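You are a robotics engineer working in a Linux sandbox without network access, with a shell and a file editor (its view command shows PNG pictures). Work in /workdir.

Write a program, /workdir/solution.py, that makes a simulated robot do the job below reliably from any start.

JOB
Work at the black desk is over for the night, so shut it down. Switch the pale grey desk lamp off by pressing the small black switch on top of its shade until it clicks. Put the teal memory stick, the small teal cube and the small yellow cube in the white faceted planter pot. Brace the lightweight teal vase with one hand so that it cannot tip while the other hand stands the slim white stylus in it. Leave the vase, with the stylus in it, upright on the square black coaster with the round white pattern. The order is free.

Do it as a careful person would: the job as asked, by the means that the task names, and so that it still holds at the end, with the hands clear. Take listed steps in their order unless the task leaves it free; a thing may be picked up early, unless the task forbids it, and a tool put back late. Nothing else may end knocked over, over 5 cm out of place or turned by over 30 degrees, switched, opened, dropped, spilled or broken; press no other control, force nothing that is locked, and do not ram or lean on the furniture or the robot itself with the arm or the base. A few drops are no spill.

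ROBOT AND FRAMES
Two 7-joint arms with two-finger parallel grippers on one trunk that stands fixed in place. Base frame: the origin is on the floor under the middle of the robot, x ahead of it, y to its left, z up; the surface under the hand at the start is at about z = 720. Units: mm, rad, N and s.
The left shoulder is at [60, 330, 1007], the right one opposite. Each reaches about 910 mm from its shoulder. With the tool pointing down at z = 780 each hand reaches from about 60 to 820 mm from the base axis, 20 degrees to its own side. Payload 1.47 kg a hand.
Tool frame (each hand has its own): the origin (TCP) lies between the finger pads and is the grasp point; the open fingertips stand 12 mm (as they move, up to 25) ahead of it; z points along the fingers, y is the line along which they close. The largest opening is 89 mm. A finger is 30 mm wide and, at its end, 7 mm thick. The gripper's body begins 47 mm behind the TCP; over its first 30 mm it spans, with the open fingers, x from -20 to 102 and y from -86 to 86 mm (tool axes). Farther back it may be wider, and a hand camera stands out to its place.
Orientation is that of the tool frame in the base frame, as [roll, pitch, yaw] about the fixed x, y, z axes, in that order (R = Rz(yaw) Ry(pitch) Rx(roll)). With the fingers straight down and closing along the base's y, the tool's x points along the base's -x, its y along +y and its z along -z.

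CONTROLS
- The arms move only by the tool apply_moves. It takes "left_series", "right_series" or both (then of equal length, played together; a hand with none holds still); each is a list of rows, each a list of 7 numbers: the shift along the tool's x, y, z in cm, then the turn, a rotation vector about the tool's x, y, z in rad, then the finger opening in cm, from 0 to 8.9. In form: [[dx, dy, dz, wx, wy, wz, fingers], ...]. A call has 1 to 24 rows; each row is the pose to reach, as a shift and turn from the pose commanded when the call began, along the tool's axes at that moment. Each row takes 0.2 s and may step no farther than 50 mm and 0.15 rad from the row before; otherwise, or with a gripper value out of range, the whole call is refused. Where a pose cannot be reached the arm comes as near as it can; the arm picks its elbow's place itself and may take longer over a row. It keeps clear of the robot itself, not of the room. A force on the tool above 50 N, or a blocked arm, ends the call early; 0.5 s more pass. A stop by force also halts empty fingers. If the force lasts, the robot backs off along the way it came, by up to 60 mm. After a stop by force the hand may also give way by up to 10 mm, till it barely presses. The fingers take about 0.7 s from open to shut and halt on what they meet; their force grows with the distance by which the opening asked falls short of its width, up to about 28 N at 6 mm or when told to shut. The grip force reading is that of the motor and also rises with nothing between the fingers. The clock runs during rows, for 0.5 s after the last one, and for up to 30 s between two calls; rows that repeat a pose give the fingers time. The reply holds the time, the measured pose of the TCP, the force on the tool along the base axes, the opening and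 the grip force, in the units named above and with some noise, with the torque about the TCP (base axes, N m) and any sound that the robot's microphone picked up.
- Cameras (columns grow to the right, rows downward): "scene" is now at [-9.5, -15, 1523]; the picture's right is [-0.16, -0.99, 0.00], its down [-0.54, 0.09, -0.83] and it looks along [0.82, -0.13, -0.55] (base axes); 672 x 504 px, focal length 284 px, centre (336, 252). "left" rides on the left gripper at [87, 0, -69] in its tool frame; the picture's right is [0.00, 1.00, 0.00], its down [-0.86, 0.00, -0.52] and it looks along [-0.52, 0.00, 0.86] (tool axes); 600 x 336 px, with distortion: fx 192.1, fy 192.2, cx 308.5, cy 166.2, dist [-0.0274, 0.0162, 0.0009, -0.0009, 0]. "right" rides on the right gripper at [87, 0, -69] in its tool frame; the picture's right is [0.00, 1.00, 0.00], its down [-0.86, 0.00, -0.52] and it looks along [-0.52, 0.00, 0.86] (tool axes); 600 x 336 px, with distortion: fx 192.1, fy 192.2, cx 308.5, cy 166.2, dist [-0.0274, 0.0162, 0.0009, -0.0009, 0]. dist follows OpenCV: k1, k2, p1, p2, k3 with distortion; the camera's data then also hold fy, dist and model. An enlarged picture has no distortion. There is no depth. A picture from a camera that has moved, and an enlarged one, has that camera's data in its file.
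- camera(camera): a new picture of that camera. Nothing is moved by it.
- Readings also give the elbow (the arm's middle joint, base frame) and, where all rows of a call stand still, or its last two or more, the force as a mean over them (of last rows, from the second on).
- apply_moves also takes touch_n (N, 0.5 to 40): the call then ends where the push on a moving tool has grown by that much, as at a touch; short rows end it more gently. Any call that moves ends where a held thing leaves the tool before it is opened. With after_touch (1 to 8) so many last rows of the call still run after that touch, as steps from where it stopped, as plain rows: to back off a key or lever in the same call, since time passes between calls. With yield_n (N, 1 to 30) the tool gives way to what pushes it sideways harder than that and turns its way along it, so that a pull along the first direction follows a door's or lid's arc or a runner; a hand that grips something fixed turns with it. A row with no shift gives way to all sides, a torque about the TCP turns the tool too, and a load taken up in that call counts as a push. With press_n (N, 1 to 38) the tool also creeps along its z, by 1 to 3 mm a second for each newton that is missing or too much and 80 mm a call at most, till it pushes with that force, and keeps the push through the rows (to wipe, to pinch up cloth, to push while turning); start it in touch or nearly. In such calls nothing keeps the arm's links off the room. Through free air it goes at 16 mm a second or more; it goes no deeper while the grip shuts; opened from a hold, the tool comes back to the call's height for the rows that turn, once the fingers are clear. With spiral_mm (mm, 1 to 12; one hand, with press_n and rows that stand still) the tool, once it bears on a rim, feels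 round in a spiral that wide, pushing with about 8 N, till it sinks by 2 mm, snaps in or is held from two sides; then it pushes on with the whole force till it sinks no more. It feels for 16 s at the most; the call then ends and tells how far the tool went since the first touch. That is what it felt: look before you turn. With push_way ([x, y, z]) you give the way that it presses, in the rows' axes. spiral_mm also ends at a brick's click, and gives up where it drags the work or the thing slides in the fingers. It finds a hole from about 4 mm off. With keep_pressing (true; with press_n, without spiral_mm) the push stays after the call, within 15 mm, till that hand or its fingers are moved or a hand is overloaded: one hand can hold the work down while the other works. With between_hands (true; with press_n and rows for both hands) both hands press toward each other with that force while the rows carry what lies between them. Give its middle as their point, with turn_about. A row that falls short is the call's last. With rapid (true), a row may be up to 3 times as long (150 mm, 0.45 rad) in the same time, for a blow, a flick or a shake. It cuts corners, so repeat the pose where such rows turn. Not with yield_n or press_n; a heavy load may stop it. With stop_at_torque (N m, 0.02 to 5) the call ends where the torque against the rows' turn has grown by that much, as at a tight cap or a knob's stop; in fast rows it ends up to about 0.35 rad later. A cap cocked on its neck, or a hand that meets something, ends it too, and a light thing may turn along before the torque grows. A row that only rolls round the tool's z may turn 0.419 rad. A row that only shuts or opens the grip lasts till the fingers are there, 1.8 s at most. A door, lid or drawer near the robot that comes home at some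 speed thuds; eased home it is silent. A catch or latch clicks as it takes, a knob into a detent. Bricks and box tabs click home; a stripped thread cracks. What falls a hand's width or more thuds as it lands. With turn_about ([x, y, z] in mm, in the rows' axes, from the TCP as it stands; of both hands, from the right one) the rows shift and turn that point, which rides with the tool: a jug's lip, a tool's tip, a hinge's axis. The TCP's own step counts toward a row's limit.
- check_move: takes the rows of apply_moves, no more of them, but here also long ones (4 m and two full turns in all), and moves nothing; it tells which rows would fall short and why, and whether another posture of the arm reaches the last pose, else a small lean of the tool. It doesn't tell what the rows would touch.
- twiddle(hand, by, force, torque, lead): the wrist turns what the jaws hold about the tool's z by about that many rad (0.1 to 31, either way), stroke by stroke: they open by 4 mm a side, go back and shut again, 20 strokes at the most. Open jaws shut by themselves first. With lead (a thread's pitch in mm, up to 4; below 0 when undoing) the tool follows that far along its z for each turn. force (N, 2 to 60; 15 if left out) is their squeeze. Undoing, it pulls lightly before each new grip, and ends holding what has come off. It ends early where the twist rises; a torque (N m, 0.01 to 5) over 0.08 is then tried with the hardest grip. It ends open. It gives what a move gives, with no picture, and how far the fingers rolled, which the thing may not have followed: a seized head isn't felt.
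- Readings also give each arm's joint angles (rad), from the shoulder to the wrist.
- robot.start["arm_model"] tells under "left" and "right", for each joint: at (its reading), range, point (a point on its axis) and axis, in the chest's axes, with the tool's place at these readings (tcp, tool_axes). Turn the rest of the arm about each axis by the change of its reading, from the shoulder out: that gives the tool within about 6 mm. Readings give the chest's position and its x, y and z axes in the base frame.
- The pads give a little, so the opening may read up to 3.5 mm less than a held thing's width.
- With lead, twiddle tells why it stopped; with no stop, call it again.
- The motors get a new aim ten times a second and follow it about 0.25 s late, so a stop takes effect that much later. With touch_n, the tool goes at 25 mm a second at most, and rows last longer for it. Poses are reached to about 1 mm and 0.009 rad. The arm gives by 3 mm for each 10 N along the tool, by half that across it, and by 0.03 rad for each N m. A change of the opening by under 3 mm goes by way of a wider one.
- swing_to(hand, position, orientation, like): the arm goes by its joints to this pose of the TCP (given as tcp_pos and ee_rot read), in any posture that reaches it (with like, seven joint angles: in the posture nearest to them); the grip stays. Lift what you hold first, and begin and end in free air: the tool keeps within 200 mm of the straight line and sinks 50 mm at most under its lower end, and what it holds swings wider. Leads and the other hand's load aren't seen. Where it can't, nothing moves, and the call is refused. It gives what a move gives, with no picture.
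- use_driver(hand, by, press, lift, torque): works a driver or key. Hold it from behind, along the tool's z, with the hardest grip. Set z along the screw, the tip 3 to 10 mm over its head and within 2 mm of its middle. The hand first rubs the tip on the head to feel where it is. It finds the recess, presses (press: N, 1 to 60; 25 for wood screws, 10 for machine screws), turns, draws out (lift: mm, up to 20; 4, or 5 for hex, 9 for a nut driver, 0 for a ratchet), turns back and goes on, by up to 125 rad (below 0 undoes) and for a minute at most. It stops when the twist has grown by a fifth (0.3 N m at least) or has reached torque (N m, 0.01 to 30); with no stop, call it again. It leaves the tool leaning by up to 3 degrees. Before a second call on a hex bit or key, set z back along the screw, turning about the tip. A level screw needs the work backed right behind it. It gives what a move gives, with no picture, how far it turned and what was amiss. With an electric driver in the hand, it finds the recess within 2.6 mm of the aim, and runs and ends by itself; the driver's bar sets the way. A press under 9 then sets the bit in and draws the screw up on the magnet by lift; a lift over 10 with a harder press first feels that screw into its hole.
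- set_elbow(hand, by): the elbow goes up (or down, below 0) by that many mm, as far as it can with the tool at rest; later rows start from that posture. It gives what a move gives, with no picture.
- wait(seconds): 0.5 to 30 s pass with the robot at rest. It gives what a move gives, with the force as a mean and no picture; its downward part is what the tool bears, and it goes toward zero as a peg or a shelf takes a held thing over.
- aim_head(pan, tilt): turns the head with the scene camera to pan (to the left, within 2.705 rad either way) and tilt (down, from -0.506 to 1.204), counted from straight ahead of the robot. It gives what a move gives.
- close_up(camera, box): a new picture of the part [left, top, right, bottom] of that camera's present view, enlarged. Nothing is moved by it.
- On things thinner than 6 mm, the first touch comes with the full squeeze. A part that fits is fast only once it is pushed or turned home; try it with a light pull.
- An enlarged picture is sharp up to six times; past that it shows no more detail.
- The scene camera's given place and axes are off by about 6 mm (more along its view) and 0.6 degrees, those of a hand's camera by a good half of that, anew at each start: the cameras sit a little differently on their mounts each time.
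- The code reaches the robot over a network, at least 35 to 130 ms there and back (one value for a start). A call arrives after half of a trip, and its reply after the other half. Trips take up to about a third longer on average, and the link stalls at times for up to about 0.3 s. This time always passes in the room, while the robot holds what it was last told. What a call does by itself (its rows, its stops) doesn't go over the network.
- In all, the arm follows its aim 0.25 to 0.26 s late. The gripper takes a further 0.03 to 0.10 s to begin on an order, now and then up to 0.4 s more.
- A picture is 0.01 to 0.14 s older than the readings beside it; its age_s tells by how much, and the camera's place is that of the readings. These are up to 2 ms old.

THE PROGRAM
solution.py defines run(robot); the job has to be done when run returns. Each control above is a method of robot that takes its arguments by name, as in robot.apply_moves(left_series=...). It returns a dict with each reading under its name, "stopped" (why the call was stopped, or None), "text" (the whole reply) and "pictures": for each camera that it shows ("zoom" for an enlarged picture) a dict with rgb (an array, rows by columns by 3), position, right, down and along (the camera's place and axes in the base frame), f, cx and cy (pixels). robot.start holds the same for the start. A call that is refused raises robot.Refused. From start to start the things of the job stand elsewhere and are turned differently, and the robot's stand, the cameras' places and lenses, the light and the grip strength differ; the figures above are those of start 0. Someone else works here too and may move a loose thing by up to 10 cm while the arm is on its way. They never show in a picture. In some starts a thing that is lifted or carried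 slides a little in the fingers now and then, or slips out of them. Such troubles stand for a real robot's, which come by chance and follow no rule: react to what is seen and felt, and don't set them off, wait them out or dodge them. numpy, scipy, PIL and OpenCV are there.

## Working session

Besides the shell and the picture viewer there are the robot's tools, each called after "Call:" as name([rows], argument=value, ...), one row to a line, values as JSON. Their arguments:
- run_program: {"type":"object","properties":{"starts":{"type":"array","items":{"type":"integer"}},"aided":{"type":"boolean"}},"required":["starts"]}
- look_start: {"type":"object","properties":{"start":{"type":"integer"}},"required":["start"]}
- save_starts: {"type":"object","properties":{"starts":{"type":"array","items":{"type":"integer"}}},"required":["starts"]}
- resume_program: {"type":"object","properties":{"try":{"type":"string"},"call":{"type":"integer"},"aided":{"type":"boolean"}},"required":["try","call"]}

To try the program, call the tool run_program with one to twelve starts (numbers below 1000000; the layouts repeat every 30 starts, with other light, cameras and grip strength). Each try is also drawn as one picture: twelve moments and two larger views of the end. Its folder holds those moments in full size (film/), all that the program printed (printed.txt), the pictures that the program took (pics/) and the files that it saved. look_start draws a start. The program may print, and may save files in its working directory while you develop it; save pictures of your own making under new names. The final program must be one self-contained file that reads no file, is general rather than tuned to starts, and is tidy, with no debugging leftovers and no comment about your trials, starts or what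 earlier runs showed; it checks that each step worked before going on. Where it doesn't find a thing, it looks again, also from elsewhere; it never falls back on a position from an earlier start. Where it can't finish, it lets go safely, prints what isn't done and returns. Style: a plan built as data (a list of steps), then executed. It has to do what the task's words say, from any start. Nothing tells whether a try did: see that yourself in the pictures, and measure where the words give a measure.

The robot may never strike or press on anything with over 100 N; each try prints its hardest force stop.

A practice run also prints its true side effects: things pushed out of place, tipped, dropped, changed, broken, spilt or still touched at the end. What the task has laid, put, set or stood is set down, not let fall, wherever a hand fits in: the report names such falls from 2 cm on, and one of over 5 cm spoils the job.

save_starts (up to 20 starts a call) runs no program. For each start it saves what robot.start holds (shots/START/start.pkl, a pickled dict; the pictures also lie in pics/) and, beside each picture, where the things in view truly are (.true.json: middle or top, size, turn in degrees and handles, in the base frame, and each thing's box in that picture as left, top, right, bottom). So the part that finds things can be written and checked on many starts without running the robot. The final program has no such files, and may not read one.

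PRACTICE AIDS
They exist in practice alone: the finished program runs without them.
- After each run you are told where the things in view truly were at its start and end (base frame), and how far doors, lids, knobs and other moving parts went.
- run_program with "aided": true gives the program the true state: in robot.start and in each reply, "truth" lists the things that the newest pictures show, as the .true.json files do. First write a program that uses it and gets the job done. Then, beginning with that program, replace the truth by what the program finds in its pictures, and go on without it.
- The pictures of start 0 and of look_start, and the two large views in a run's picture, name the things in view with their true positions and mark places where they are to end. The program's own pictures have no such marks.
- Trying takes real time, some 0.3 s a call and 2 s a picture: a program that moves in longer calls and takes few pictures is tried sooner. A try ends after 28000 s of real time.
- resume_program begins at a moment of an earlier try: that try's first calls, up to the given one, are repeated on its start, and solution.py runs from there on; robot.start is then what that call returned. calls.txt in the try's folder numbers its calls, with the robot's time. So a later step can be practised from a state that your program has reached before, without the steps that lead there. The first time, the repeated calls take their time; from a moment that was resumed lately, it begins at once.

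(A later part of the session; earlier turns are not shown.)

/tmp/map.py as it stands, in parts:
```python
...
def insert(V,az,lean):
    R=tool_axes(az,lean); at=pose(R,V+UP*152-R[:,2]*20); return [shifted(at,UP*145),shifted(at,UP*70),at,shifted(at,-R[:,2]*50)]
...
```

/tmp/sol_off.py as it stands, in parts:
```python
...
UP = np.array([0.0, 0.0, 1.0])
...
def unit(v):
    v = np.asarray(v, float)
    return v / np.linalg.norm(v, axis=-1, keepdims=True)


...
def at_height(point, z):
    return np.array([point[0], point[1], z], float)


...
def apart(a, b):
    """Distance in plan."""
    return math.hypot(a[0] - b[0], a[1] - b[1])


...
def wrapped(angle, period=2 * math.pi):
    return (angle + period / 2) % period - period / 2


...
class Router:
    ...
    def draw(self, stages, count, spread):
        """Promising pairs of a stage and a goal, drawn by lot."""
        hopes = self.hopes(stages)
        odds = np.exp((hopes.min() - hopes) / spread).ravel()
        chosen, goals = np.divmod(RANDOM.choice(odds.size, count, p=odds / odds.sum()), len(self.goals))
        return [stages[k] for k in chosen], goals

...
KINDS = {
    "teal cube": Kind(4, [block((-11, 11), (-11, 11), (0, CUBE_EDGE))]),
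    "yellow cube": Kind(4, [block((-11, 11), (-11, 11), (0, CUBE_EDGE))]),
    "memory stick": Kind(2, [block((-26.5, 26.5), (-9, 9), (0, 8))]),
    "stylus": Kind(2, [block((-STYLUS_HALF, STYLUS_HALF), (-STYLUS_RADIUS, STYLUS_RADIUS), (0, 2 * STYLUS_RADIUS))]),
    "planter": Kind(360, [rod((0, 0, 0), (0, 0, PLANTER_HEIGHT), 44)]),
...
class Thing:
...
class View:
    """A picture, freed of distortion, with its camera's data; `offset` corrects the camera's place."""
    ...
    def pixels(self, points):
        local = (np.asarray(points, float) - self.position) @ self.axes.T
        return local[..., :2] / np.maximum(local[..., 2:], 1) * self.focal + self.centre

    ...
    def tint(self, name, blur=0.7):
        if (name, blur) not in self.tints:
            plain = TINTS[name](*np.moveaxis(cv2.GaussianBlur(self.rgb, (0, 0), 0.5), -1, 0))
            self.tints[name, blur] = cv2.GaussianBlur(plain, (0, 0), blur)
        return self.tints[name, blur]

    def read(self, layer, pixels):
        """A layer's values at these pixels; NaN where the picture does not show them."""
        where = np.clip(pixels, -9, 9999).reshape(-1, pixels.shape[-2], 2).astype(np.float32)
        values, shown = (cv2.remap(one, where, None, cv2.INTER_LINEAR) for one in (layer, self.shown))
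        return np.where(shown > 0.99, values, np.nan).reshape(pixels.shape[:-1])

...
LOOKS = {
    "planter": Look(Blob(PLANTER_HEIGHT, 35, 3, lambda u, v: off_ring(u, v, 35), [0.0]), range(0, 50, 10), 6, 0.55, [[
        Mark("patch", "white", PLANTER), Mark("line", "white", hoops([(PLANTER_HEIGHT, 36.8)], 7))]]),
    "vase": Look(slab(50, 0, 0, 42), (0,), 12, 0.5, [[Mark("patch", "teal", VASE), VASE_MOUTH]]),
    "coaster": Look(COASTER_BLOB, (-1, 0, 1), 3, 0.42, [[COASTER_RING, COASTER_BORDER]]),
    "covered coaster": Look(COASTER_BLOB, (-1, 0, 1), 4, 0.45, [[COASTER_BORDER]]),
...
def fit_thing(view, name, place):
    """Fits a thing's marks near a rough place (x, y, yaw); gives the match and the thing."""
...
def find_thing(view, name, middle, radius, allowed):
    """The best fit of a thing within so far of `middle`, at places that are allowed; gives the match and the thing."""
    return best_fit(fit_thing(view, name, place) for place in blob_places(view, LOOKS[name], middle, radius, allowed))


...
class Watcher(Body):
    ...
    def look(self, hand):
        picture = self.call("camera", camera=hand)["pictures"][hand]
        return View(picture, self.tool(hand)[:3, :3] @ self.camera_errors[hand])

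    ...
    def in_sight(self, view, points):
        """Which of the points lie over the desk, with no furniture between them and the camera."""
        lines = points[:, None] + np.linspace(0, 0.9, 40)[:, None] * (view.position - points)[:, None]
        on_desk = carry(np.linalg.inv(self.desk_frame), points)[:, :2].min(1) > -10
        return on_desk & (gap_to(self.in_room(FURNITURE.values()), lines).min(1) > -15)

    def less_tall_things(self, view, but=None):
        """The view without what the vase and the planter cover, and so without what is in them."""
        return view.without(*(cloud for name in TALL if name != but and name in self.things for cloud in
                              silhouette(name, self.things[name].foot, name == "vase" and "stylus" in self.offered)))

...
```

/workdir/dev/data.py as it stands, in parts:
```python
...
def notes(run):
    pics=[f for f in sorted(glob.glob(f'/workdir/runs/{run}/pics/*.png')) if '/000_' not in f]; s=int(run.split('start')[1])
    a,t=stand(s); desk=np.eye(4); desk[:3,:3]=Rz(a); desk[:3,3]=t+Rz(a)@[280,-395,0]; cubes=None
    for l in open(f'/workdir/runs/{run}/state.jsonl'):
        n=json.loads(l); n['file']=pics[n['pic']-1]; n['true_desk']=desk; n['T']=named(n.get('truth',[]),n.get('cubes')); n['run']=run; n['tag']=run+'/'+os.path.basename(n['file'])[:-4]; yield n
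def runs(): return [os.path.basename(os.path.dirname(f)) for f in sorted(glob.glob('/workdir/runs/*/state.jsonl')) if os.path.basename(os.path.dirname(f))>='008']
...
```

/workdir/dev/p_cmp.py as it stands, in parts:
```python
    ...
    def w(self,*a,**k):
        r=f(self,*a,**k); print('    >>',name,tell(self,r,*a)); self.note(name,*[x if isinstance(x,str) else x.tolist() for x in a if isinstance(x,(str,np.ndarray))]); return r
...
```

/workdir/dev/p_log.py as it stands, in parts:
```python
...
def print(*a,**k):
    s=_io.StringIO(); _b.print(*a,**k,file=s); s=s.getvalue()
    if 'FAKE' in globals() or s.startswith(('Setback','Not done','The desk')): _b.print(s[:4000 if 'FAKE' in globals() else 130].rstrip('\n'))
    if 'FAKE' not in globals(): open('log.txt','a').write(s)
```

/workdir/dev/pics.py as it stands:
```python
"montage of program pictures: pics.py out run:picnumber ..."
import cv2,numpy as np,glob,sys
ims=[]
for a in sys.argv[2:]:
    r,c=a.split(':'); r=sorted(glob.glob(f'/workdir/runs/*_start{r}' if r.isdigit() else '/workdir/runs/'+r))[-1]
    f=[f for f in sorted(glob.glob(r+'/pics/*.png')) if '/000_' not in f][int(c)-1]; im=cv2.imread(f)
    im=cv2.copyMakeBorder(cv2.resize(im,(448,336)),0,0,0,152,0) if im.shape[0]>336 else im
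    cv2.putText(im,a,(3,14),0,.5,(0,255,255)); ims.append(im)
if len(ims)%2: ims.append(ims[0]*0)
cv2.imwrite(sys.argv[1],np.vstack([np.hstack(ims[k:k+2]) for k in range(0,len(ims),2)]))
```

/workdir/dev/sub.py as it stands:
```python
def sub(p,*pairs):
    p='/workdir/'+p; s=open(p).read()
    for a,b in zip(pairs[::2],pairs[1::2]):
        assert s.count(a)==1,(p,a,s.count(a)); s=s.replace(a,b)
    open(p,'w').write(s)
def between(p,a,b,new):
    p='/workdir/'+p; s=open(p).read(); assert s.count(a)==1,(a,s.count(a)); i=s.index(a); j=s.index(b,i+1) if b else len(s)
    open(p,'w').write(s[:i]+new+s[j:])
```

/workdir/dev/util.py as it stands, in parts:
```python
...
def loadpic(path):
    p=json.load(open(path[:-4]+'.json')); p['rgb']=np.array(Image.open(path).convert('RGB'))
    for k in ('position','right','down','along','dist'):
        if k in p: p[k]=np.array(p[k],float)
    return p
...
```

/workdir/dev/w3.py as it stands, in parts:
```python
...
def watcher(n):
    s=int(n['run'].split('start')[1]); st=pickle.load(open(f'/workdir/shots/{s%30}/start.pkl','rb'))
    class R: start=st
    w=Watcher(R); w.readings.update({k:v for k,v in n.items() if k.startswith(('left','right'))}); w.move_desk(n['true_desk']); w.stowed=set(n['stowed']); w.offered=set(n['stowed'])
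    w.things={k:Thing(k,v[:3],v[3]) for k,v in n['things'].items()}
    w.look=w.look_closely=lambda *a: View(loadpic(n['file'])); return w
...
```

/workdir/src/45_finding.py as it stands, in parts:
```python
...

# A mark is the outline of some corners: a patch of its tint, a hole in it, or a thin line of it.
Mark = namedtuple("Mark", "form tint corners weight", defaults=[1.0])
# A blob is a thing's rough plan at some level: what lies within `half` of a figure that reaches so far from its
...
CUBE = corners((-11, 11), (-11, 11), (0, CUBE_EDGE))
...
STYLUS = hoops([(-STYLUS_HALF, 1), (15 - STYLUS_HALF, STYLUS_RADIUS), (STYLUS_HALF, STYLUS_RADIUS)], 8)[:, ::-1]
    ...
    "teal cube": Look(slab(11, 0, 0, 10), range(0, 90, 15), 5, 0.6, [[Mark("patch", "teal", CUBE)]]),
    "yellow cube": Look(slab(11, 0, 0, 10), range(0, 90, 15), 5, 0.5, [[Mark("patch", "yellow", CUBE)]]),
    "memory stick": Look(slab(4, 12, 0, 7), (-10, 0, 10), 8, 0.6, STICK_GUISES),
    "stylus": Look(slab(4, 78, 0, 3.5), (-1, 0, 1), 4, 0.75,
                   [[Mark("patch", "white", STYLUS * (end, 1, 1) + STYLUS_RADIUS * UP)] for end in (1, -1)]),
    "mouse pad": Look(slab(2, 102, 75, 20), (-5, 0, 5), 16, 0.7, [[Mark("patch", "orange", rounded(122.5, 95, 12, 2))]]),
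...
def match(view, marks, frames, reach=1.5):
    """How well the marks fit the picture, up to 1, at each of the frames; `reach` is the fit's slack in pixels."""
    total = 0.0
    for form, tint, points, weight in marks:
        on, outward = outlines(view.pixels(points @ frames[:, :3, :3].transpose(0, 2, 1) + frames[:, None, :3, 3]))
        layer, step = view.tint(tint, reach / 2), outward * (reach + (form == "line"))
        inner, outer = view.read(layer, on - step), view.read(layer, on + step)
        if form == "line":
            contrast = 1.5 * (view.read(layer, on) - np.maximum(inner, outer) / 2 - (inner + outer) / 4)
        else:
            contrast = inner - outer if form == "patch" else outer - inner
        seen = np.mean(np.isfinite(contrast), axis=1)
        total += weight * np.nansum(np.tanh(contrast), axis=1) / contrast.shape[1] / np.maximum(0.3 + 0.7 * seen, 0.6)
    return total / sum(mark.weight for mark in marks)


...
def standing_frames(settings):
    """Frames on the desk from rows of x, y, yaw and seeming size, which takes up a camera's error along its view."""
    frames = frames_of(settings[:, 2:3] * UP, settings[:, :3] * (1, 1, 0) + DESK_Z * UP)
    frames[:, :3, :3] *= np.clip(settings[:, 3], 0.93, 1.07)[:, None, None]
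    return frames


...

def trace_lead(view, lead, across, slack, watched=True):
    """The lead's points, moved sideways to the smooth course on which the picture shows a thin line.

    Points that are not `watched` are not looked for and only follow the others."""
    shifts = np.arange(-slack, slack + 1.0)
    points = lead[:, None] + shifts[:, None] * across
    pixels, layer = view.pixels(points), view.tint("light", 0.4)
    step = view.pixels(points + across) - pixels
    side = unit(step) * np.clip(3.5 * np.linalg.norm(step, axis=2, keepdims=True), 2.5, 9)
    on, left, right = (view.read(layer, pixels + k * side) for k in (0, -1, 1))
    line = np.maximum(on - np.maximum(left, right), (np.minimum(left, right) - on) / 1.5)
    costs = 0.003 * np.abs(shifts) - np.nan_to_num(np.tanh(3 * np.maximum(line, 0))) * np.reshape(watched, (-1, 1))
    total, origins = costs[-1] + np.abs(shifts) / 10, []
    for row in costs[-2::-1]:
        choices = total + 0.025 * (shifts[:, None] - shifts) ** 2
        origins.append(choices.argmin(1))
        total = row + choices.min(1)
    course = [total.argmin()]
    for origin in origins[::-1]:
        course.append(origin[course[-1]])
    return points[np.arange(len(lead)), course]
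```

```bash
cd /workdir; cat > dev/w7.py <<'E'
from w3 import *
import itertools
names=sys.argv[1].split(',')
for run in runs():
  if run<'012': continue
  for n in notes(run):
    if n['what'][0]!='glance' or n['what'][2].split()[0] not in names: continue
    name=n['what'][2]; w=watcher(n); v=w.look()
    tn={'memory stick':'memory stick','planter':'printed planter','vase':'printed vase','stylus':'stylus','coaster':'coaster'}.get(name,'test cube')
    c=[t for t in n.get('truth',[]) if t['name']==tn]
    if not c or name not in w.things: continue
    b=w.things[name]; t=min(c,key=lambda t:apart(t['centre'],b.foot))
    vv=v if name=='vase' else w.less_tall_things(v,but=name)
    s,th=find_thing(vv,name,b.foot,130,lambda p:w.in_sight(v,p))
    s2,th2=fit_thing(vv,name,(*t['centre'][:2],radians(t['yaw'])))
    e=lambda th:f"({th.foot[0]-t['centre'][0]:.0f},{th.foot[1]-t['centre'][1]:.0f},{math.degrees(wrapped(th.yaw-radians(t['yaw']),2*math.pi/KINDS[name].sides)):.0f})" if th else '-'
    print(n['tag'][4:],n['pic'],name,f'{s:.2f}',e(th),f'true-start {s2:.2f}',e(th2),'LOW' if s<LOOKS[name].least+.05 else '')
E
python3 -W ignore dev/w7.py stylus,yellow,memory,teal
```

```text
start31/028_right 10 teal cube 0.94 (2,-4,-0) true-start 0.94 (2,-3,0) 
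start31/045_right 13 yellow cube 0.87 (2,2,-2) true-start 0.87 (2,3,-1) 
start31/062_right 16 memory stick 0.97 (4,-1,2) true-start 0.96 (4,-1,1) 
start31/076_right 17 memory stick 0.96 (3,2,1) true-start 0.96 (3,2,0) 
start31/113_right 21 stylus 0.97 (-0,3,0) true-start 0.97 (-2,3,0) 
start31/206_right 36 stylus 0.37 (-60,220,70) true-start -1.17 (0,-5,-3) LOW
start31/268_right 52 stylus 0.55 (-79,259,29) true-start -1.18 (-6,3,-7) LOW
start31/297_right 59 stylus 0.25 (-56,192,-66) true-start -1.29 (-5,-13,-8) LOW
start4/026_right 10 teal cube 0.90 (-2,0,-1) true-start 0.90 (-2,0,-0) 
start4/044_right 13 yellow cube 0.74 (3,5,-6) true-start 0.74 (3,5,-6) 
start4/053_right 15 yellow cube 0.74 (3,5,-6) true-start 0.74 (3,5,-7) 
start4/070_right 18 memory stick 0.96 (-1,5,0) true-start 0.96 (-1,6,0) 
start4/101_right 22 stylus 1.00 (2,3,-0) true-start 1.00 (2,3,-0) 
start4/221_right 48 stylus -0.10 (267,108,-4) true-start 0.00 (0,0,-1) LOW
start4/240_right 56 stylus -0.07 (250,111,-5) true-start 0.00 (0,0,-1) LOW
start7/029_right 10 teal cube 0.96 (-2,-0,-0) true-start 0.96 (-2,-0,0) 
start7/046_right 13 yellow cube 0.88 (-4,1,-2) true-start 0.88 (-4,1,-2) 
start7/063_right 16 memory stick 0.96 (-3,3,-0) true-start 0.96 (-3,3,-0) 
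start7/081_right 19 stylus 1.00 (2,2,0) true-start 1.00 (2,2,0) 
start7/096_right 20 stylus 0.98 (6,-2,-0) true-start 0.98 (7,-2,-0) 
start62/028_right 10 teal cube 0.94 (2,5,1) true-start 0.94 (2,5,1) 
start62/045_right 13 yellow cube 0.75 (-3,-5,-5) true-start 0.75 (-3,-5,-5) 
start62/062_right 16 memory stick 0.95 (-4,-5,1) true-start 0.95 (-4,-5,1) 
start62/078_right 19 stylus 0.99 (-3,-5,0) true-start 0.99 (-3,-5,0) 
start62/093_right 20 stylus 0.57 (-52,-4,2) true-start 0.49 (1,-2,3) LOW
start62/117_right 23 stylus 0.57 (-55,-4,1) true-start 0.46 (1,-2,3) LOW
start62/125_right 25 stylus 0.59 (-24,-3,-2) true-start 0.57 (2,-4,-1) LOW
start62/167_right 31 stylus 0.98 (-6,2,1) true-start 0.98 (-6,2,1) 
start63/028_right 10 teal cube 0.95 (-1,-2,0) true-start 0.95 (-1,-2,1) 
start63/047_right 14 yellow cube 0.86 (0,-3,-2) true-start 0.86 (0,-3,-2) 
start63/064_right 17 memory stick 0.96 (0,-2,-1) true-start 0.96 (0,-2,-0) 
start63/102_right 22 stylus 0.67 (-1,-4,-2) true-start 0.67 (-0,-3,-2) LOW
start63/110_right 24 stylus 0.70 (-0,-3,-2) true-start 0.70 (-0,-3,-2) LOW
start63/117_right 26 stylus 0.68 (-0,-3,-1) true-start 0.68 (-0,-3,-1) LOW
start63/217_right 47 stylus 1.00 (-0,-0,-0) true-start 1.00 (-0,-0,-0) 
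start64/028_right 10 teal cube 0.91 (0,-3,-0) true-start 0.91 (0,-3,0) 
start64/051_right 14 yellow cube 0.41 (2,11,-9) true-start 0.73 (-1,3,-2) LOW
start64/068_right 17 memory stick 0.95 (-3,1,-0) true-start 0.95 (-3,2,0) 
start64/101_right 21 stylus 0.99 (-1,7,-0) true-start 0.99 (-1,7,-1) 
start65/028_right 10 teal cube 0.95 (-1,3,0) true-start 0.95 (-1,3,0) 
start65/045_right 13 yellow cube 0.82 (1,3,-0) true-start 0.82 (1,3,-0) 
start65/062_right 16 memory stick 0.96 (0,2,-0) true-start 0.96 (0,2,0) 
start65/097_right 20 stylus 0.06 (2,22,1) true-start 0.43 (4,0,1) LOW
start65/122_right 23 stylus 1.00 (-1,-2,0) true-start 1.00 (-2,-2,0) 
start68/028_right 10 teal cube 0.96 (-3,-1,-0) true-start 0.96 (-3,-1,0) 
start68/046_right 13 yellow cube 0.81 (-3,-0,-3) true-start 0.81 (-3,-0,-3) 
start68/063_right 16 memory stick 0.97 (2,1,-1) true-start 0.97 (2,1,-1) 
start68/081_right 19 stylus 0.64 (-5,-2,-1) true-start 0.64 (-6,-4,-3) LOW
start68/105_right 22 stylus 0.65 (-5,-2,-1) true-start 0.65 (-6,-4,-3) LOW
start68/113_right 24 stylus 0.63 (-5,-3,-2) true-start 0.63 (-5,-2,-2) LOW
start68/155_right 30 stylus 0.70 (-6,-4,-2) true-start 0.70 (-6,-4,-2) LOW
start68/162_right 32 stylus 0.67 (-5,-2,-2) true-start 0.67 (-6,-3,-3) LOW
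start68/170_right 34 stylus 0.66 (-6,-2,-2) true-start 0.66 (-6,-3,-2) LOW
start68/211_right 40 stylus 0.68 (-5,-3,-2) true-start 0.68 (-6,-3,-2) LOW
start68/218_right 42 stylus 0.67 (-5,-4,-3) true-start 0.67 (-6,-4,-3) LOW
start68/225_right 44 stylus 0.70 (-6,-3,-3) true-start 0.70 (-6,-3,-3) LOW
start74/029_right 10 teal cube 0.95 (-0,1,5) true-start 0.95 (-0,1,5) 
start74/032_right 11 teal cube 0.93 (2,-0,-4) true-start 0.93 (2,-0,-4) 
start74/049_right 14 yellow cube 0.76 (2,-2,-1) true-start 0.76 (2,-2,1) 
start74/066_right 17 memory stick 0.95 (1,-1,-0) true-start 0.95 (1,-1,-0) 
start74/085_right 20 stylus 1.00 (2,2,0) true-start 1.00 (2,2,0) 
start74/099_right 22 stylus 1.00 (1,1,-0) true-start 1.00 (1,1,-0) 
start77/028_right 10 teal cube 0.94 (-2,-0,-0) true-start 0.94 (-2,-0,-0) 
start77/045_right 13 yellow cube 0.78 (2,0,-0) true-start 0.78 (2,0,-0) 
start77/063_right 16 memory stick 0.67 (-1,-1,-1) true-start 0.67 (-0,-1,-1) 
start77/071_right 18 memory stick 0.44 (0,-2,-5) true-start 0.44 (-1,-4,-7) LOW
start77/079_right 20 memory stick 0.50 (-1,-4,-6) true-start 0.50 (-0,-2,-6) LOW
start77/108_right 24 stylus 1.00 (-0,-3,-1) true-start 1.00 (-0,-3,-1) 
start77/166_right 32 memory stick 0.97 (2,2,-1) true-start 0.97 (2,2,-1) 
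start77/178_right 33 memory stick 0.95 (0,2,-0) true-start 0.95 (0,2,-0) 
start78/027_right 10 teal cube 0.82 (2,2,-4) true-start 0.82 (2,2,-3) 
start78/044_right 13 yellow cube 0.65 (3,-0,16) true-start 0.66 (3,-1,3) 
start78/061_right 16 memory stick 0.88 (-2,1,0) true-start 0.88 (-2,0,0) 
start78/095_right 20 stylus 0.98 (0,4,0) true-start 0.98 (0,4,0) 
start80/028_right 10 teal cube 0.94 (-3,-3,-0) true-start 0.94 (-3,-3,-0) 
start80/047_right 13 yellow cube 0.87 (-3,3,1) true-start 0.87 (-3,3,0) 
start80/064_right 16 memory stick 0.87 (1,4,4) true-start 0.87 (1,4,3) 
start80/079_right 17 memory stick 0.97 (2,-1,0) true-start 0.97 (2,-1,0) 
start80/113_right 21 stylus 0.97 (-4,-0,0) true-start 0.97 (-4,0,0) 
start83/029_right 10 teal cube 0.91 (1,-2,0) true-start 0.91 (1,-2,0) 
start83/046_right 13 yellow cube 0.75 (-1,-2,1) true-start 0.75 (-1,-2,2) 
start83/063_right 16 memory stick 0.93 (2,1,-1) true-start 0.93 (2,1,-1) 
start83/100_right 20 stylus 0.95 (-1,4,-1) true-start 0.95 (-2,4,-1) 
start86/029_right 10 teal cube 0.97 (-1,1,1) true-start 0.97 (-1,1,1) 
start86/046_right 13 yellow cube 0.47 (-6,14,-1) true-start 0.64 (-1,0,9) LOW
start86/054_right 15 yellow cube 0.66 (-1,0,9) true-start 0.66 (-1,0,8) 
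start86/057_right 16 yellow cube 0.66 (-1,1,-1) true-start 0.66 (-1,1,-0) 
start86/065_right 18 yellow cube 0.64 (-1,0,8) true-start 0.65 (-1,0,-0) 
start86/081_right 21 memory stick 0.97 (1,1,0) true-start 0.97 (1,1,0) 
start86/114_right 25 stylus 1.00 (1,-0,0) true-start 1.00 (0,-0,0) 
start89/028_right 10 teal cube 0.95 (-2,3,-0) true-start 0.95 (-2,3,0) 
start89/045_right 13 yellow cube 0.79 (3,-1,1) true-start 0.79 (2,-1,1) 
start89/062_right 16 memory stick 0.92 (-0,-2,1) true-start 0.92 (-0,-2,1) 
start89/080_right 19 stylus 0.98 (4,1,-0) true-start 0.98 (4,1,-0) 
```

```bash
cd /workdir; python3 dev/pics.py /tmp/m.png 62:20 63:22 65:20 68:19 64:14 86:13 78:13 77:18
```

```text
(no output)
```

View /tmp/m.png

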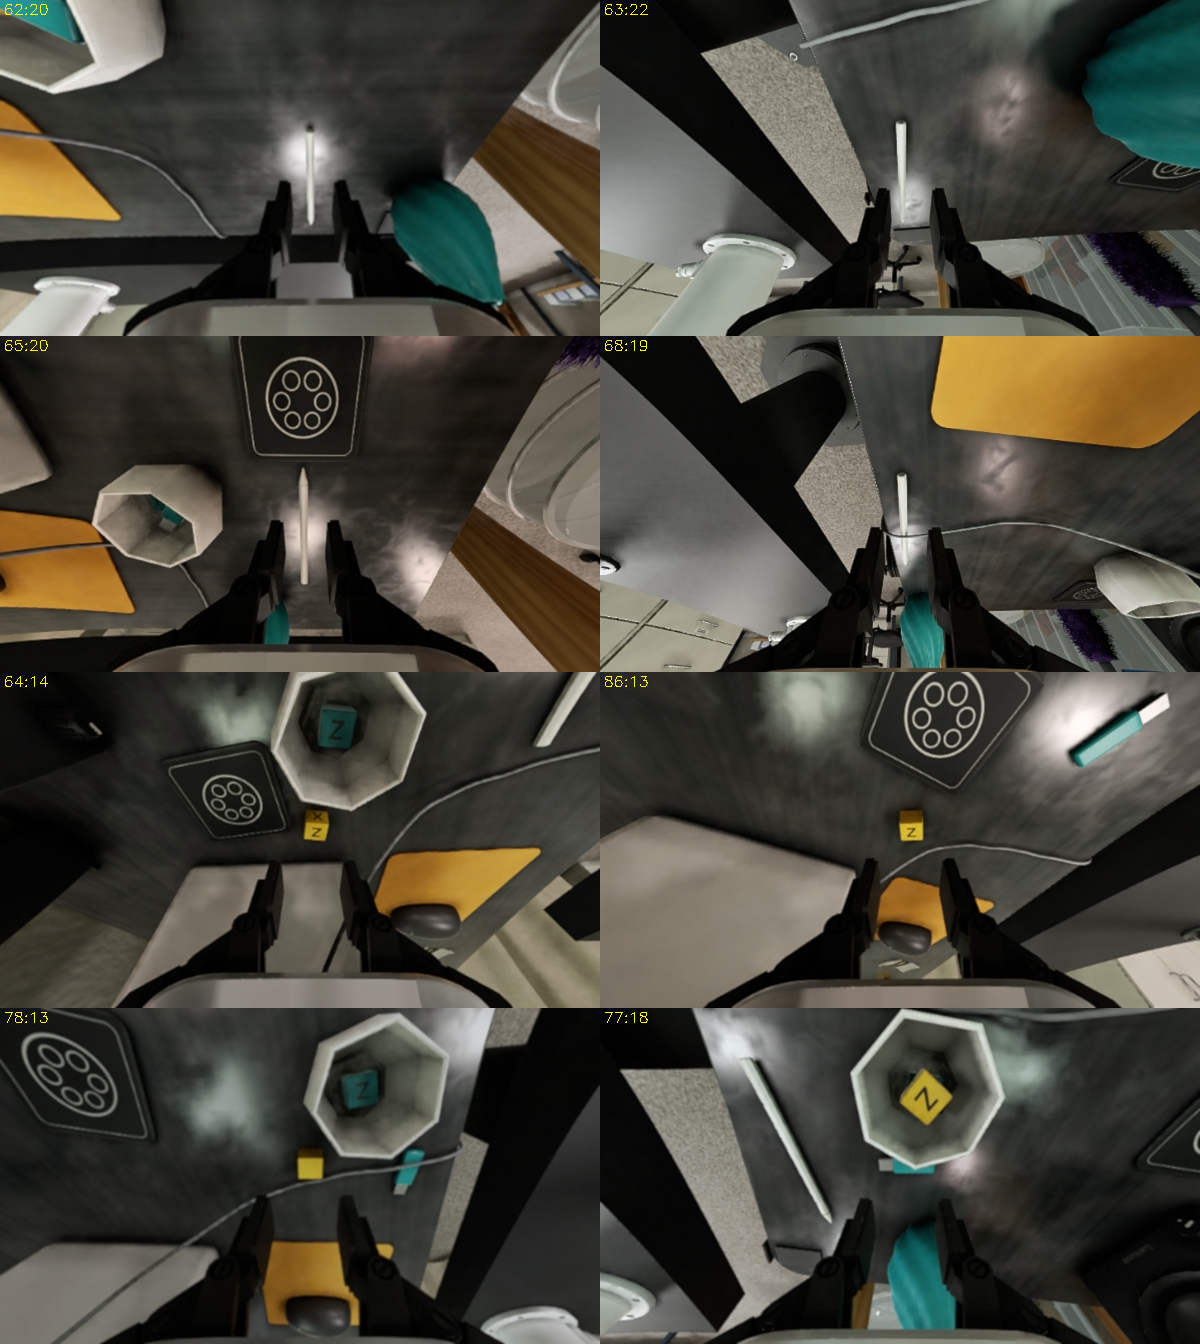

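```bash
cd /workdir; cat > dev/w8.py <<'E'
from w3 import *
tiles=[]
for a in sys.argv[1:]:
    s,p=a.split(':'); run=[r for r in runs() if r.endswith('start'+s)][-1]
    n=[n for n in notes(run) if n['pic']==int(p) and n['what'][0]=='glance'][0]; name=n['what'][2]
    w=watcher(n); v=w.look()
    tn={'memory stick':'memory stick','stylus':'stylus'}.get(name,'test cube')
    t=min([t for t in n['truth'] if t['name']==tn],key=lambda t:apart(t['centre'],w.things[name].foot))
    s2,th=fit_thing(v,name,(*t['centre'][:2],radians(t['yaw'])))
    c=v.pixels(t['centre']).astype(int); h=70 if name=='stylus' else 28; k=280//(2*h)
    ims=[]
    for layer in (v.rgb[...,::-1], v.tint(LOOKS[name].guises[0][0].tint)):
        if layer.ndim==2: layer=np.dstack([(layer-layer.min())/np.ptp(layer)*255]*3)
        im=cv2.resize(np.ascontiguousarray(layer).astype(np.uint8),None,fx=k,fy=k,interpolation=cv2.INTER_CUBIC)
        if ims: draw(S,v,LOOKS[name].guises[0],th.frame,im,k=k)
        ims.append(im[max(c[1]-h,0)*k:,max(c[0]-h,0)*k:][:280,:280])
    tiles.append(np.hstack(ims))
cv2.imwrite('/tmp/m.png',np.vstack([np.hstack(tiles[k:k+2]) for k in range(0,len(tiles),2)]))
E
python3 -W ignore dev/w8.py 62:20 63:22 65:20 68:19 64:14 86:13 78:13 62:13
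```

```text
(no output)
```

View /tmp/m.png

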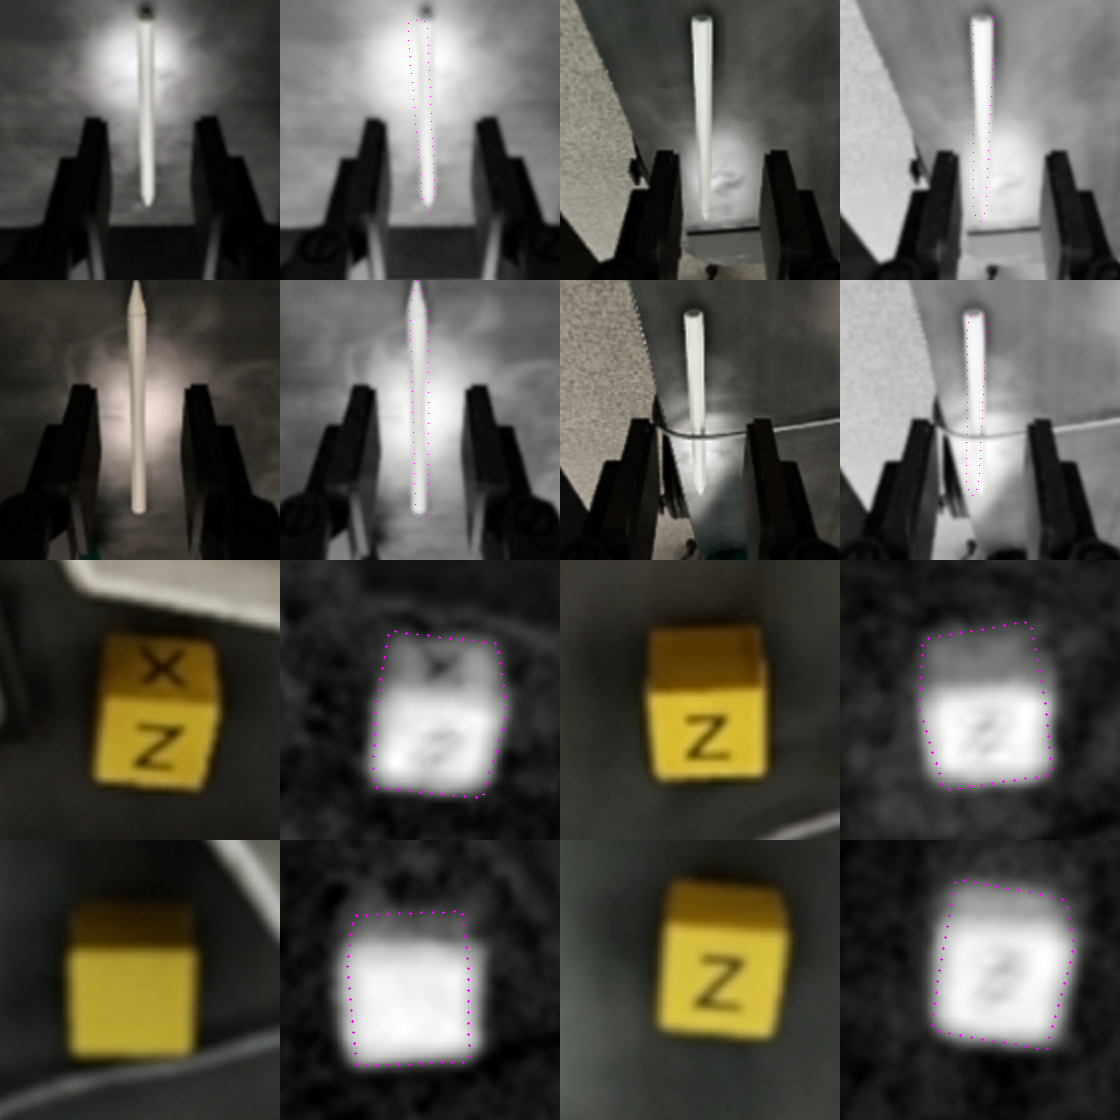

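```bash
cd /workdir; cp -r src /tmp/src_bak1; python3 - <<'E'
import sys; sys.path.insert(0,'dev')
from sub import *
sub('src/45_finding.py',
'''# A mark is the outline of some corners: a patch of its tint, a hole in it, or a thin line of it.''',
'''# A mark is the outline of some corners: a patch of its tint, a hole in it, or a thin line of it.
# A "rimmed" patch also shows by its shaded rim where the desk glares as brightly as the thing.''',
'''        else:
            contrast = inner - outer if form == "patch" else outer - inner
''','''        elif form == "rimmed":
            contrast = inner - outer + 2 * np.maximum(outer - view.read(layer, on), 0)
        else:
            contrast = inner - outer if form == "patch" else outer - inner
''',
'''[[Mark("patch", "white", STYLUS * (end, 1, 1)''','''[[Mark("rimmed", "white", STYLUS * (end, 1, 1)''',
'''0.5, [[Mark("patch", "yellow", CUBE)]]),''','''0.5,
                        [[Mark("patch", "yellow", CUBE)], [Mark("patch", "yellow", CUBE[1::2]), Mark("patch", "orange", CUBE, 1.5)]]),''')
E
python3 -W ignore dev/w7.py stylus,yellow
```

```text
start31/045_right 13 yellow cube 0.87 (2,2,-2) true-start 0.87 (2,3,-1) 
start31/113_right 21 stylus 0.97 (-0,3,0) true-start 0.97 (-2,3,0) 
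start31/206_right 36 stylus 0.38 (-60,220,70) true-start -1.10 (-2,-1,2) LOW
start31/268_right 52 stylus 0.59 (-78,259,29) true-start -0.55 (-52,22,27) LOW
start31/297_right 59 stylus 0.28 (-56,192,-66) true-start -1.26 (0,-2,-0) LOW
start4/044_right 13 yellow cube 0.79 (3,4,-3) true-start 0.79 (3,4,-4) 
start4/053_right 15 yellow cube 0.79 (3,4,-5) true-start 0.79 (3,4,-6) 
start4/101_right 22 stylus 1.00 (2,3,-0) true-start 1.00 (2,3,-0) 
start4/221_right 48 stylus -0.06 (267,107,-4) true-start 0.00 (0,0,-1) LOW
start4/240_right 56 stylus -0.06 (250,110,-6) true-start 0.00 (0,0,-1) LOW
start7/046_right 13 yellow cube 0.88 (-4,1,-2) true-start 0.88 (-4,1,-2) 
start7/081_right 19 stylus 1.00 (2,2,0) true-start 1.00 (2,2,0) 
start7/096_right 20 stylus 0.98 (6,-2,-0) true-start 0.98 (7,-2,-0) 
start62/045_right 13 yellow cube 0.85 (-3,-6,-3) true-start 0.85 (-3,-5,-3) 
start62/078_right 19 stylus 0.99 (-3,-5,0) true-start 0.99 (-3,-5,0) 
start62/093_right 20 stylus 0.58 (-53,-4,1) true-start 0.50 (2,-2,2) LOW
start62/117_right 23 stylus 0.58 (-55,-4,1) true-start 0.55 (2,-4,-1) LOW
start62/125_right 25 stylus 0.60 (-26,-3,-0) true-start 0.58 (-18,-3,0) LOW
start62/167_right 31 stylus 0.98 (-6,2,1) true-start 0.98 (-6,2,1) 
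start63/047_right 14 yellow cube 0.86 (0,-3,-2) true-start 0.86 (0,-3,-2) 
start63/102_right 22 stylus 0.67 (-3,-4,-4) true-start 0.69 (0,-3,-1) LOW
start63/110_right 24 stylus 0.71 (-3,-2,-4) true-start 0.70 (0,-2,-1) LOW
start63/117_right 26 stylus 0.70 (0,-3,-1) true-start 0.70 (0,-3,-1) LOW
start63/217_right 47 stylus 1.00 (-0,-0,-0) true-start 1.00 (-0,-0,-0) 
start64/051_right 14 yellow cube 0.84 (-1,3,-4) true-start 0.84 (-1,2,-2) 
start64/101_right 21 stylus 0.99 (-1,2,-1) true-start 0.99 (-1,2,-1) 
start65/045_right 13 yellow cube 0.82 (1,3,-0) true-start 0.82 (1,3,-0) 
start65/097_right 20 stylus 0.13 (3,22,0) true-start 0.58 (4,1,1) LOW
start65/122_right 23 stylus 1.00 (-1,-2,0) true-start 1.00 (-2,-2,0) 
start68/046_right 13 yellow cube 0.81 (-3,-0,-3) true-start 0.81 (-3,-0,-3) 
start68/081_right 19 stylus 0.70 (-4,-2,-0) true-start 0.70 (-4,-2,-0) LOW
start68/105_right 22 stylus 0.70 (-4,-2,-0) true-start 0.70 (-4,-2,-0) LOW
start68/113_right 24 stylus 0.63 (-7,-3,-4) true-start 0.67 (-4,-2,-0) LOW
start68/155_right 30 stylus 0.74 (-4,-2,-0) true-start 0.74 (-4,-2,-1) LOW
start68/162_right 32 stylus 0.71 (-4,-2,-0) true-start 0.71 (-4,-2,-0) LOW
start68/170_right 34 stylus 0.71 (-4,-3,-1) true-start 0.71 (-4,-2,-0) LOW
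start68/211_right 40 stylus 0.72 (-4,-2,-0) true-start 0.72 (-4,-2,-0) LOW
start68/218_right 42 stylus 0.70 (-4,-2,-0) true-start 0.71 (-4,-2,-0) LOW
start68/225_right 44 stylus 0.73 (-4,-1,-1) true-start 0.73 (-4,-2,-1) LOW
start74/049_right 14 yellow cube 0.80 (2,-2,-1) true-start 0.80 (2,-2,-1) 
start74/085_right 20 stylus 1.00 (2,2,0) true-start 1.00 (2,2,0) 
start74/099_right 22 stylus 1.00 (1,1,-0) true-start 1.00 (1,1,-0) 
start77/045_right 13 yellow cube 0.84 (2,0,-0) true-start 0.84 (2,0,0) 
start77/108_right 24 stylus 1.00 (-0,-3,-1) true-start 1.00 (-0,-3,-1) 
start78/044_right 13 yellow cube 0.78 (3,-2,2) true-start 0.78 (2,-2,4) 
start78/095_right 20 stylus 0.98 (0,4,0) true-start 0.98 (0,4,0) 
start80/047_right 13 yellow cube 0.89 (-4,4,-0) true-start 0.89 (-4,4,-0) 
start80/113_right 21 stylus 0.97 (-4,-0,0) true-start 0.97 (-4,0,0) 
start83/046_right 13 yellow cube 0.75 (-1,-2,1) true-start 0.75 (-1,-2,2) 
start83/100_right 20 stylus 0.95 (-1,4,-1) true-start 0.95 (-2,4,-1) 
start86/046_right 13 yellow cube 0.85 (-1,-1,2) true-start 0.85 (-1,-1,-1) 
start86/054_right 15 yellow cube 0.85 (-1,-1,4) true-start 0.85 (-1,-1,4) 
start86/057_right 16 yellow cube 0.86 (-0,-1,0) true-start 0.86 (-0,-1,1) 
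start86/065_right 18 yellow cube 0.86 (-1,-1,0) true-start 0.86 (-1,-1,0) 
start86/114_right 25 stylus 1.00 (1,-0,0) true-start 1.00 (0,-0,0) 
start89/045_right 13 yellow cube 0.81 (2,-1,-2) true-start 0.81 (2,-1,-2) 
start89/080_right 19 stylus 0.98 (4,1,-0) true-start 0.98 (4,1,-0) 
```

```bash
cd /workdir; cat > dev/w9.py <<'E'
from w3 import *
np.set_printoptions(linewidth=200)
for a in ['62:20','65:20','63:22']:
    s,p=a.split(':'); run=[r for r in runs() if r.endswith('start'+s)][-1]
    n=[n for n in notes(run) if n['pic']==int(p) and n['what'][0]=='glance'][0]
    w=watcher(n); v=w.look(); t=[t for t in n['truth'] if t['name']=='stylus'][0]
    c=v.pixels(t['centre']).astype(int)
    for dy in range(-50,51,12):
        print(a,dy,v.rgb[c[1]+dy,c[0]-12:c[0]+13].min(1).astype(int))
E
python3 -W ignore dev/w9.py
```

```text
62:20 -50 [213 218 220 222 224 225 226 225 224 218 201 189 192 205 214 215 202 185 184 202 215 214 212 208 205]
62:20 -38 [228 231 232 235 238 242 244 245 246 246 228 191 177 192 206 208 196 181 190 218 236 237 234 228 224]
62:20 -26 [209 212 215 217 219 222 222 224 225 225 215 187 174 183 201 207 197 180 181 201 213 210 205 195 186]
62:20 -14 [153 158 161 165 168 171 173 173 174 175 174 176 184 194 204 207 202 181 168 166 168 170 170 169 168]
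62:20 -2 [134 137 139 140 141 141 139 138 138 134 134 148 175 197 210 216 210 191 165 138 126 123 119 117 115]
62:20 10 [100 103 105 106 110 113 118 117 116 110 109 119 149 185 210 220 219 200 168 128 109 110 113 115 114]
62:20 22 [ 90  88  85  82  80  77  74  72  72  72  71  81 125 177 206 221 220 205 166 112  76  70  74  76  79]
62:20 34 [ 76  74  74  77  77  78  78  84  93  99 102 101  98  93  91  90  86  78  75  73  73  72  71  71  69]
62:20 46 [11 10 10  9  9  9  9  8  8  7  8  8  8  6  8  8  7  7  7  7  6  6  7  7  6]
65:20 -50 [ 51  49  48  49  50  63 106 133 152 171 174 170 162 150 126  57  35  41  43  48  53  54  54  55  55]
65:20 -38 [ 62  64  64  63  65  71 103 130 147 167 172 169 157 148 131  93  89  92  92  95  94  94  94  94  92]
65:20 -26 [126 128 130 131 133 133 120 115 125 153 162 160 154 144 136 133 132 130 129 131 132 135 134 135 133]
65:20 -14 [180 184 187 189 188 187 176 137 128 150 163 161 151 145 164 192 194 195 195 193 189 188 188 185 182]
65:20 -2 [164 170 179 187 194 202 200 154 137 150 163 161 148 142 181 214 215 211 211 209 206 203 200 198 194]
65:20 10 [175 179 183 185 187 189 188 165 145 152 160 163 154 145 156 176 178 177 177 175 173 168 162 157 144]
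65:20 22 [117 118 119 120 124 124 125 125 132 145 165 170 160 145 127 111 110 114 116 115 112 109 108 105 102]
65:20 34 [ 78  77  74  74  74  73  72  88 137 151 169 174 167 152 121  79  73  75  78  78  77  79  80  81  81]
65:20 46 [ 47  50  51  54  58  59  59  58  70 103 128 131 125  98  70  58  59  63  64  64  63  61  59  58  55]
63:22 -50 [ 53  52  51  48  45  40  32  50 145 216 216 220 222 222 220 200 193 180  63  20  32  36  45  48  54]
63:22 -38 [ 65  66  65  60  58  51  48  37  82 213 221 222 223 222 221 202 190 165  62  37  45  46  52  57  61]
63:22 -26 [ 74  73  72  72  69  67  62  57  60 135 214 219 222 222 220 203 187 155  75  63  67  67  72  74  79]
63:22 -14 [ 76  78  79  82  82  80  80  81  78 107 190 207 217 220 218 201 181 153  90  88  95  99 104 106 106]
63:22 -2 [ 99 100 103 106 111 113 118 118 119 126 152 182 204 214 214 199 183 167 162 165 167 169 170 171 169]
63:22 10 [  6  43 109 132 141 149 159 166 172 179 176 175 194 208 206 196 184 178 197 199 199 197 197 192 190]
63:22 22 [ 21  21  58 129 141 151 164 174 185 193 197 184 177 193 195 193 189 207 223 217 204 190 177 165 155]
63:22 34 [ 17  16  27  84 137 140 144 146 149 154 157 156 170 195 199 188 167 164 164 167 169 167 166 160 157]
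63:22 46 [ 13  14  44 102 100  59  25  21  17  16  14  14  16  13  14  15  15  16  19  19  22  24  26  31  35]
```

```bash
cd /workdir; python3 - <<'E'
import sys; sys.path.insert(0,'dev')
from sub import *
sub('src/45_finding.py',
'''# A "rimmed" patch also shows by its shaded rim where the desk glares as brightly as the thing.''',
'''# An "edge" may go either way, as that of a white thing does where the desk glares.''',
'''        elif form == "rimmed":
            contrast = inner - outer + 2 * np.maximum(outer - view.read(layer, on), 0)
        else:
            contrast = inner - outer if form == "patch" else outer - inner
''','''        else:
            contrast = {"patch": inner - outer, "hole": outer - inner, "edge": np.abs(inner - outer)}[form]
''',
'''Mark("rimmed", "white", STYLUS''','''Mark("edge", "white", STYLUS''')
E
python3 -W ignore dev/w7.py stylus | grep LOW
```

```text
start31/206_right 36 stylus 0.38 (-61,219,70) true-start -1.27 (-6,4,-3) LOW
start31/268_right 52 stylus 0.55 (-91,259,30) true-start -0.84 (-36,12,26) LOW
start31/297_right 59 stylus 0.35 (-56,194,-67) true-start -1.22 (0,-2,1) LOW
start4/221_right 48 stylus 0.00 (265,107,-5) true-start 0.00 (0,0,-1) LOW
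start4/240_right 56 stylus -0.03 (253,109,-5) true-start 0.00 (0,0,-1) LOW
start62/093_right 20 stylus 0.63 (-25,-3,1) true-start 0.63 (0,-3,1) LOW
start62/117_right 23 stylus 0.61 (-23,-3,1) true-start 0.61 (1,-3,1) LOW
start62/125_right 25 stylus 0.65 (10,-3,1) true-start 0.63 (1,-3,1) LOW
start63/102_right 22 stylus 0.47 (13,69,-1) true-start 0.69 (-2,-1,-4) LOW
start63/110_right 24 stylus 0.75 (-3,-4,-4) true-start 0.75 (-2,-2,-4) LOW
start63/117_right 26 stylus 0.47 (13,70,-2) true-start 0.27 (-10,-3,-9) LOW
start65/097_right 20 stylus 0.27 (-35,23,-1) true-start 0.76 (5,2,0) LOW
start68/081_right 19 stylus 0.73 (-3,-2,-0) true-start 0.73 (-3,-2,-0) LOW
start68/105_right 22 stylus 0.71 (-4,-2,-0) true-start 0.69 (-3,2,-1) LOW
start68/113_right 24 stylus 0.67 (-6,-3,-4) true-start 0.70 (-3,-2,-0) LOW
start68/155_right 30 stylus 0.74 (-3,-2,0) true-start 0.74 (-3,-2,0) LOW
start68/162_right 32 stylus 0.72 (-3,-2,0) true-start 0.72 (-3,-2,0) LOW
start68/170_right 34 stylus 0.72 (-3,-2,0) true-start 0.72 (-3,-2,0) LOW
start68/211_right 40 stylus 0.70 (-2,4,0) true-start 0.72 (-3,-2,0) LOW
start68/218_right 42 stylus 0.70 (-5,-3,-2) true-start 0.70 (-2,-2,0) LOW
start68/225_right 44 stylus 0.69 (-5,0,-2) true-start 0.71 (-5,-2,-2) LOW
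```

```bash
cd /workdir; python3 - <<'E'
import sys; sys.path.insert(0,'dev')
from sub import *
sub('src/45_finding.py',
'''
# An "edge" may go either way, as that of a white thing does where the desk glares.''','',
'''{"patch": inner - outer, "hole": outer - inner, "edge": np.abs(inner - outer)}[form]''','''inner - outer if form == "patch" else outer - inner''',
'''Mark("edge", "white", STYLUS''','''Mark("patch", "white", STYLUS''',
'''def trace_lead(''','''def confirm_thing(view, name, last):
    """The best fit of a thing within a few millimetres of its last place; gives the match and the thing."""
    shifts = np.mgrid[-8:9:2, -8:9:2].reshape(2, -1).T
    frames = standing_frames(np.array([(*last.foot[:2] + shift, last.yaw, 1) for shift in shifts]))
    scores = np.max([match(view, marks, frames) for marks in LOOKS[name].guises], axis=0) - np.hypot(*shifts.T) / 150
    return scores.max(), Thing(last.name, frames[scores.argmax(), :3, 3], last.yaw)


def trace_lead(''')
E
cat > dev/w10.py <<'E'
from w3 import *
# head errors: residuals after 2- and 3-parameter fits
tn=lambda name:{'memory stick':'memory stick','planter':'printed planter','vase':'printed vase','stylus':'stylus','coaster':'coaster'}.get(name,'test cube')
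for run in runs():
  if run<'012': continue
  n=[n for n in notes(run) if n['what'][0]=='survey'][0]; v=View(loadpic(n['file']))
  P=[];D=[]
  for name,p in n['things'].items():
    t=min([t for t in n['truth'] if t['name']==tn(name)],key=lambda t:apart(t['centre'],p)); P.append(p[:3]); D.append(at_height(np.array(t['centre'])-p[:3],0))
  P=np.array(P);D=np.array(D); r=unit(P-v.position)
  A=np.array([np.eye(3)-np.outer(x/x[2],UP) for x in r])[:,:2].reshape(-1,3)
  d=np.linalg.lstsq(np.vstack([A,np.eye(3)*.15]),np.r_[D[:,:2].ravel(),0,0,0],rcond=None)[0]
  f=lambda e:np.linalg.norm(e,axis=1).round().astype(int).tolist()
  print(run,'raw',f(D),'med',f(D-np.median(D,0)),'3p',f(D[:,:2]-(A@d).reshape(-1,2)),d.round(),[k[:3] for k in n['things']] if run.endswith('31') else '')
E
python3 -W ignore dev/w10.py
```

```text
012_start31 raw [3, 2, 2, 2, 4, 3, 3] med [2, 2, 2, 0, 2, 1, 2] 3p [1, 1, 1, 1, 1, 1, 2] [-4. -2.  6.] ['vas', 'pla', 'coa', 'sty', 'yel', 'tea', 'mem']
012_start4 raw [5, 5, 4, 6, 3, 5, 5] med [1, 0, 3, 1, 3, 2, 1] 3p [1, 1, 1, 1, 2, 2, 0] [ 4.  4. -7.] 
012_start7 raw [2, 1, 2, 2, 3, 2, 2] med [0, 0, 0, 2, 1, 0, 0] 3p [0, 0, 0, 1, 1, 0, 1] [-2.  1.  1.] 
013_start62 raw [2, 2, 1, 0, 1, 0, 1] med [2, 2, 1, 0, 1, 1, 1] 3p [0, 1, 1, 0, 1, 1, 1] [-2.  0.  4.] 
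013_start63 raw [21, 19, 21, 17, 16, 15, 12] med [5, 6, 5, 3, 0, 2, 4] 3p [1, 1, 1, 0, 0, 1, 1] [  1.  10. -17.] 
013_start64 raw [8, 6, 7, 8, 5, 7, 8] med [2, 1, 4, 1, 5, 4, 2] 3p [2, 1, 1, 1, 2, 3, 1] [  4.   6. -10.] 
013_start65 raw [4, 4, 4, 4, 5, 5, 5] med [0, 0, 2, 2, 0, 1, 0] 3p [0, 1, 1, 1, 0, 1, 1] [-0.  4. -2.] 
013_start68 raw [8, 3, 5, 5, 6, 6, 5] med [3, 3, 1, 3, 2, 2, 3] 3p [3, 2, 1, 1, 1, 1, 2] [-5. -4.  7.] 
013_start74 raw [1, 1, 2, 3, 5, 3, 3] med [0, 1, 2, 2, 4, 2, 2] 3p [1, 2, 2, 2, 3, 1, 1] [-3.  0.  2.] 
013_start77 raw [2, 1, 1, 2, 1, 1, 3] med [1, 0, 1, 1, 0, 0, 2] 3p [1, 1, 0, 1, 0, 1, 2] [-3.  0.  2.] 
013_start78 raw [6, 5, 5, 6, 5, 6, 4] med [1, 1, 1, 1, 1, 0, 2] 3p [1, 0, 0, 1, 0, 1, 1] [-0.  4. -4.] 
013_start80 raw [1, 3, 2, 3, 2, 2, 3] med [1, 1, 1, 1, 1, 0, 0] 3p [1, 1, 1, 1, 1, 0, 0] [-1.  2.  1.] 
013_start83 raw [3, 1, 4, 1, 2, 1, 1] med [2, 0, 4, 1, 3, 1, 1] 3p [1, 1, 1, 1, 2, 1, 1] [-3.  0.  7.] 
013_start86 raw [2, 2, 3, 2, 4, 2, 3] med [0, 0, 1, 1, 2, 0, 1] 3p [1, 0, 0, 2, 2, 0, 1] [-1.  2. -0.] 
013_start89 raw [8, 4, 4, 6, 7, 5, 6] med [2, 3, 3, 0, 1, 2, 3] 3p [1, 1, 0, 1, 1, 1, 1] [-11.   1.   9.] 
```

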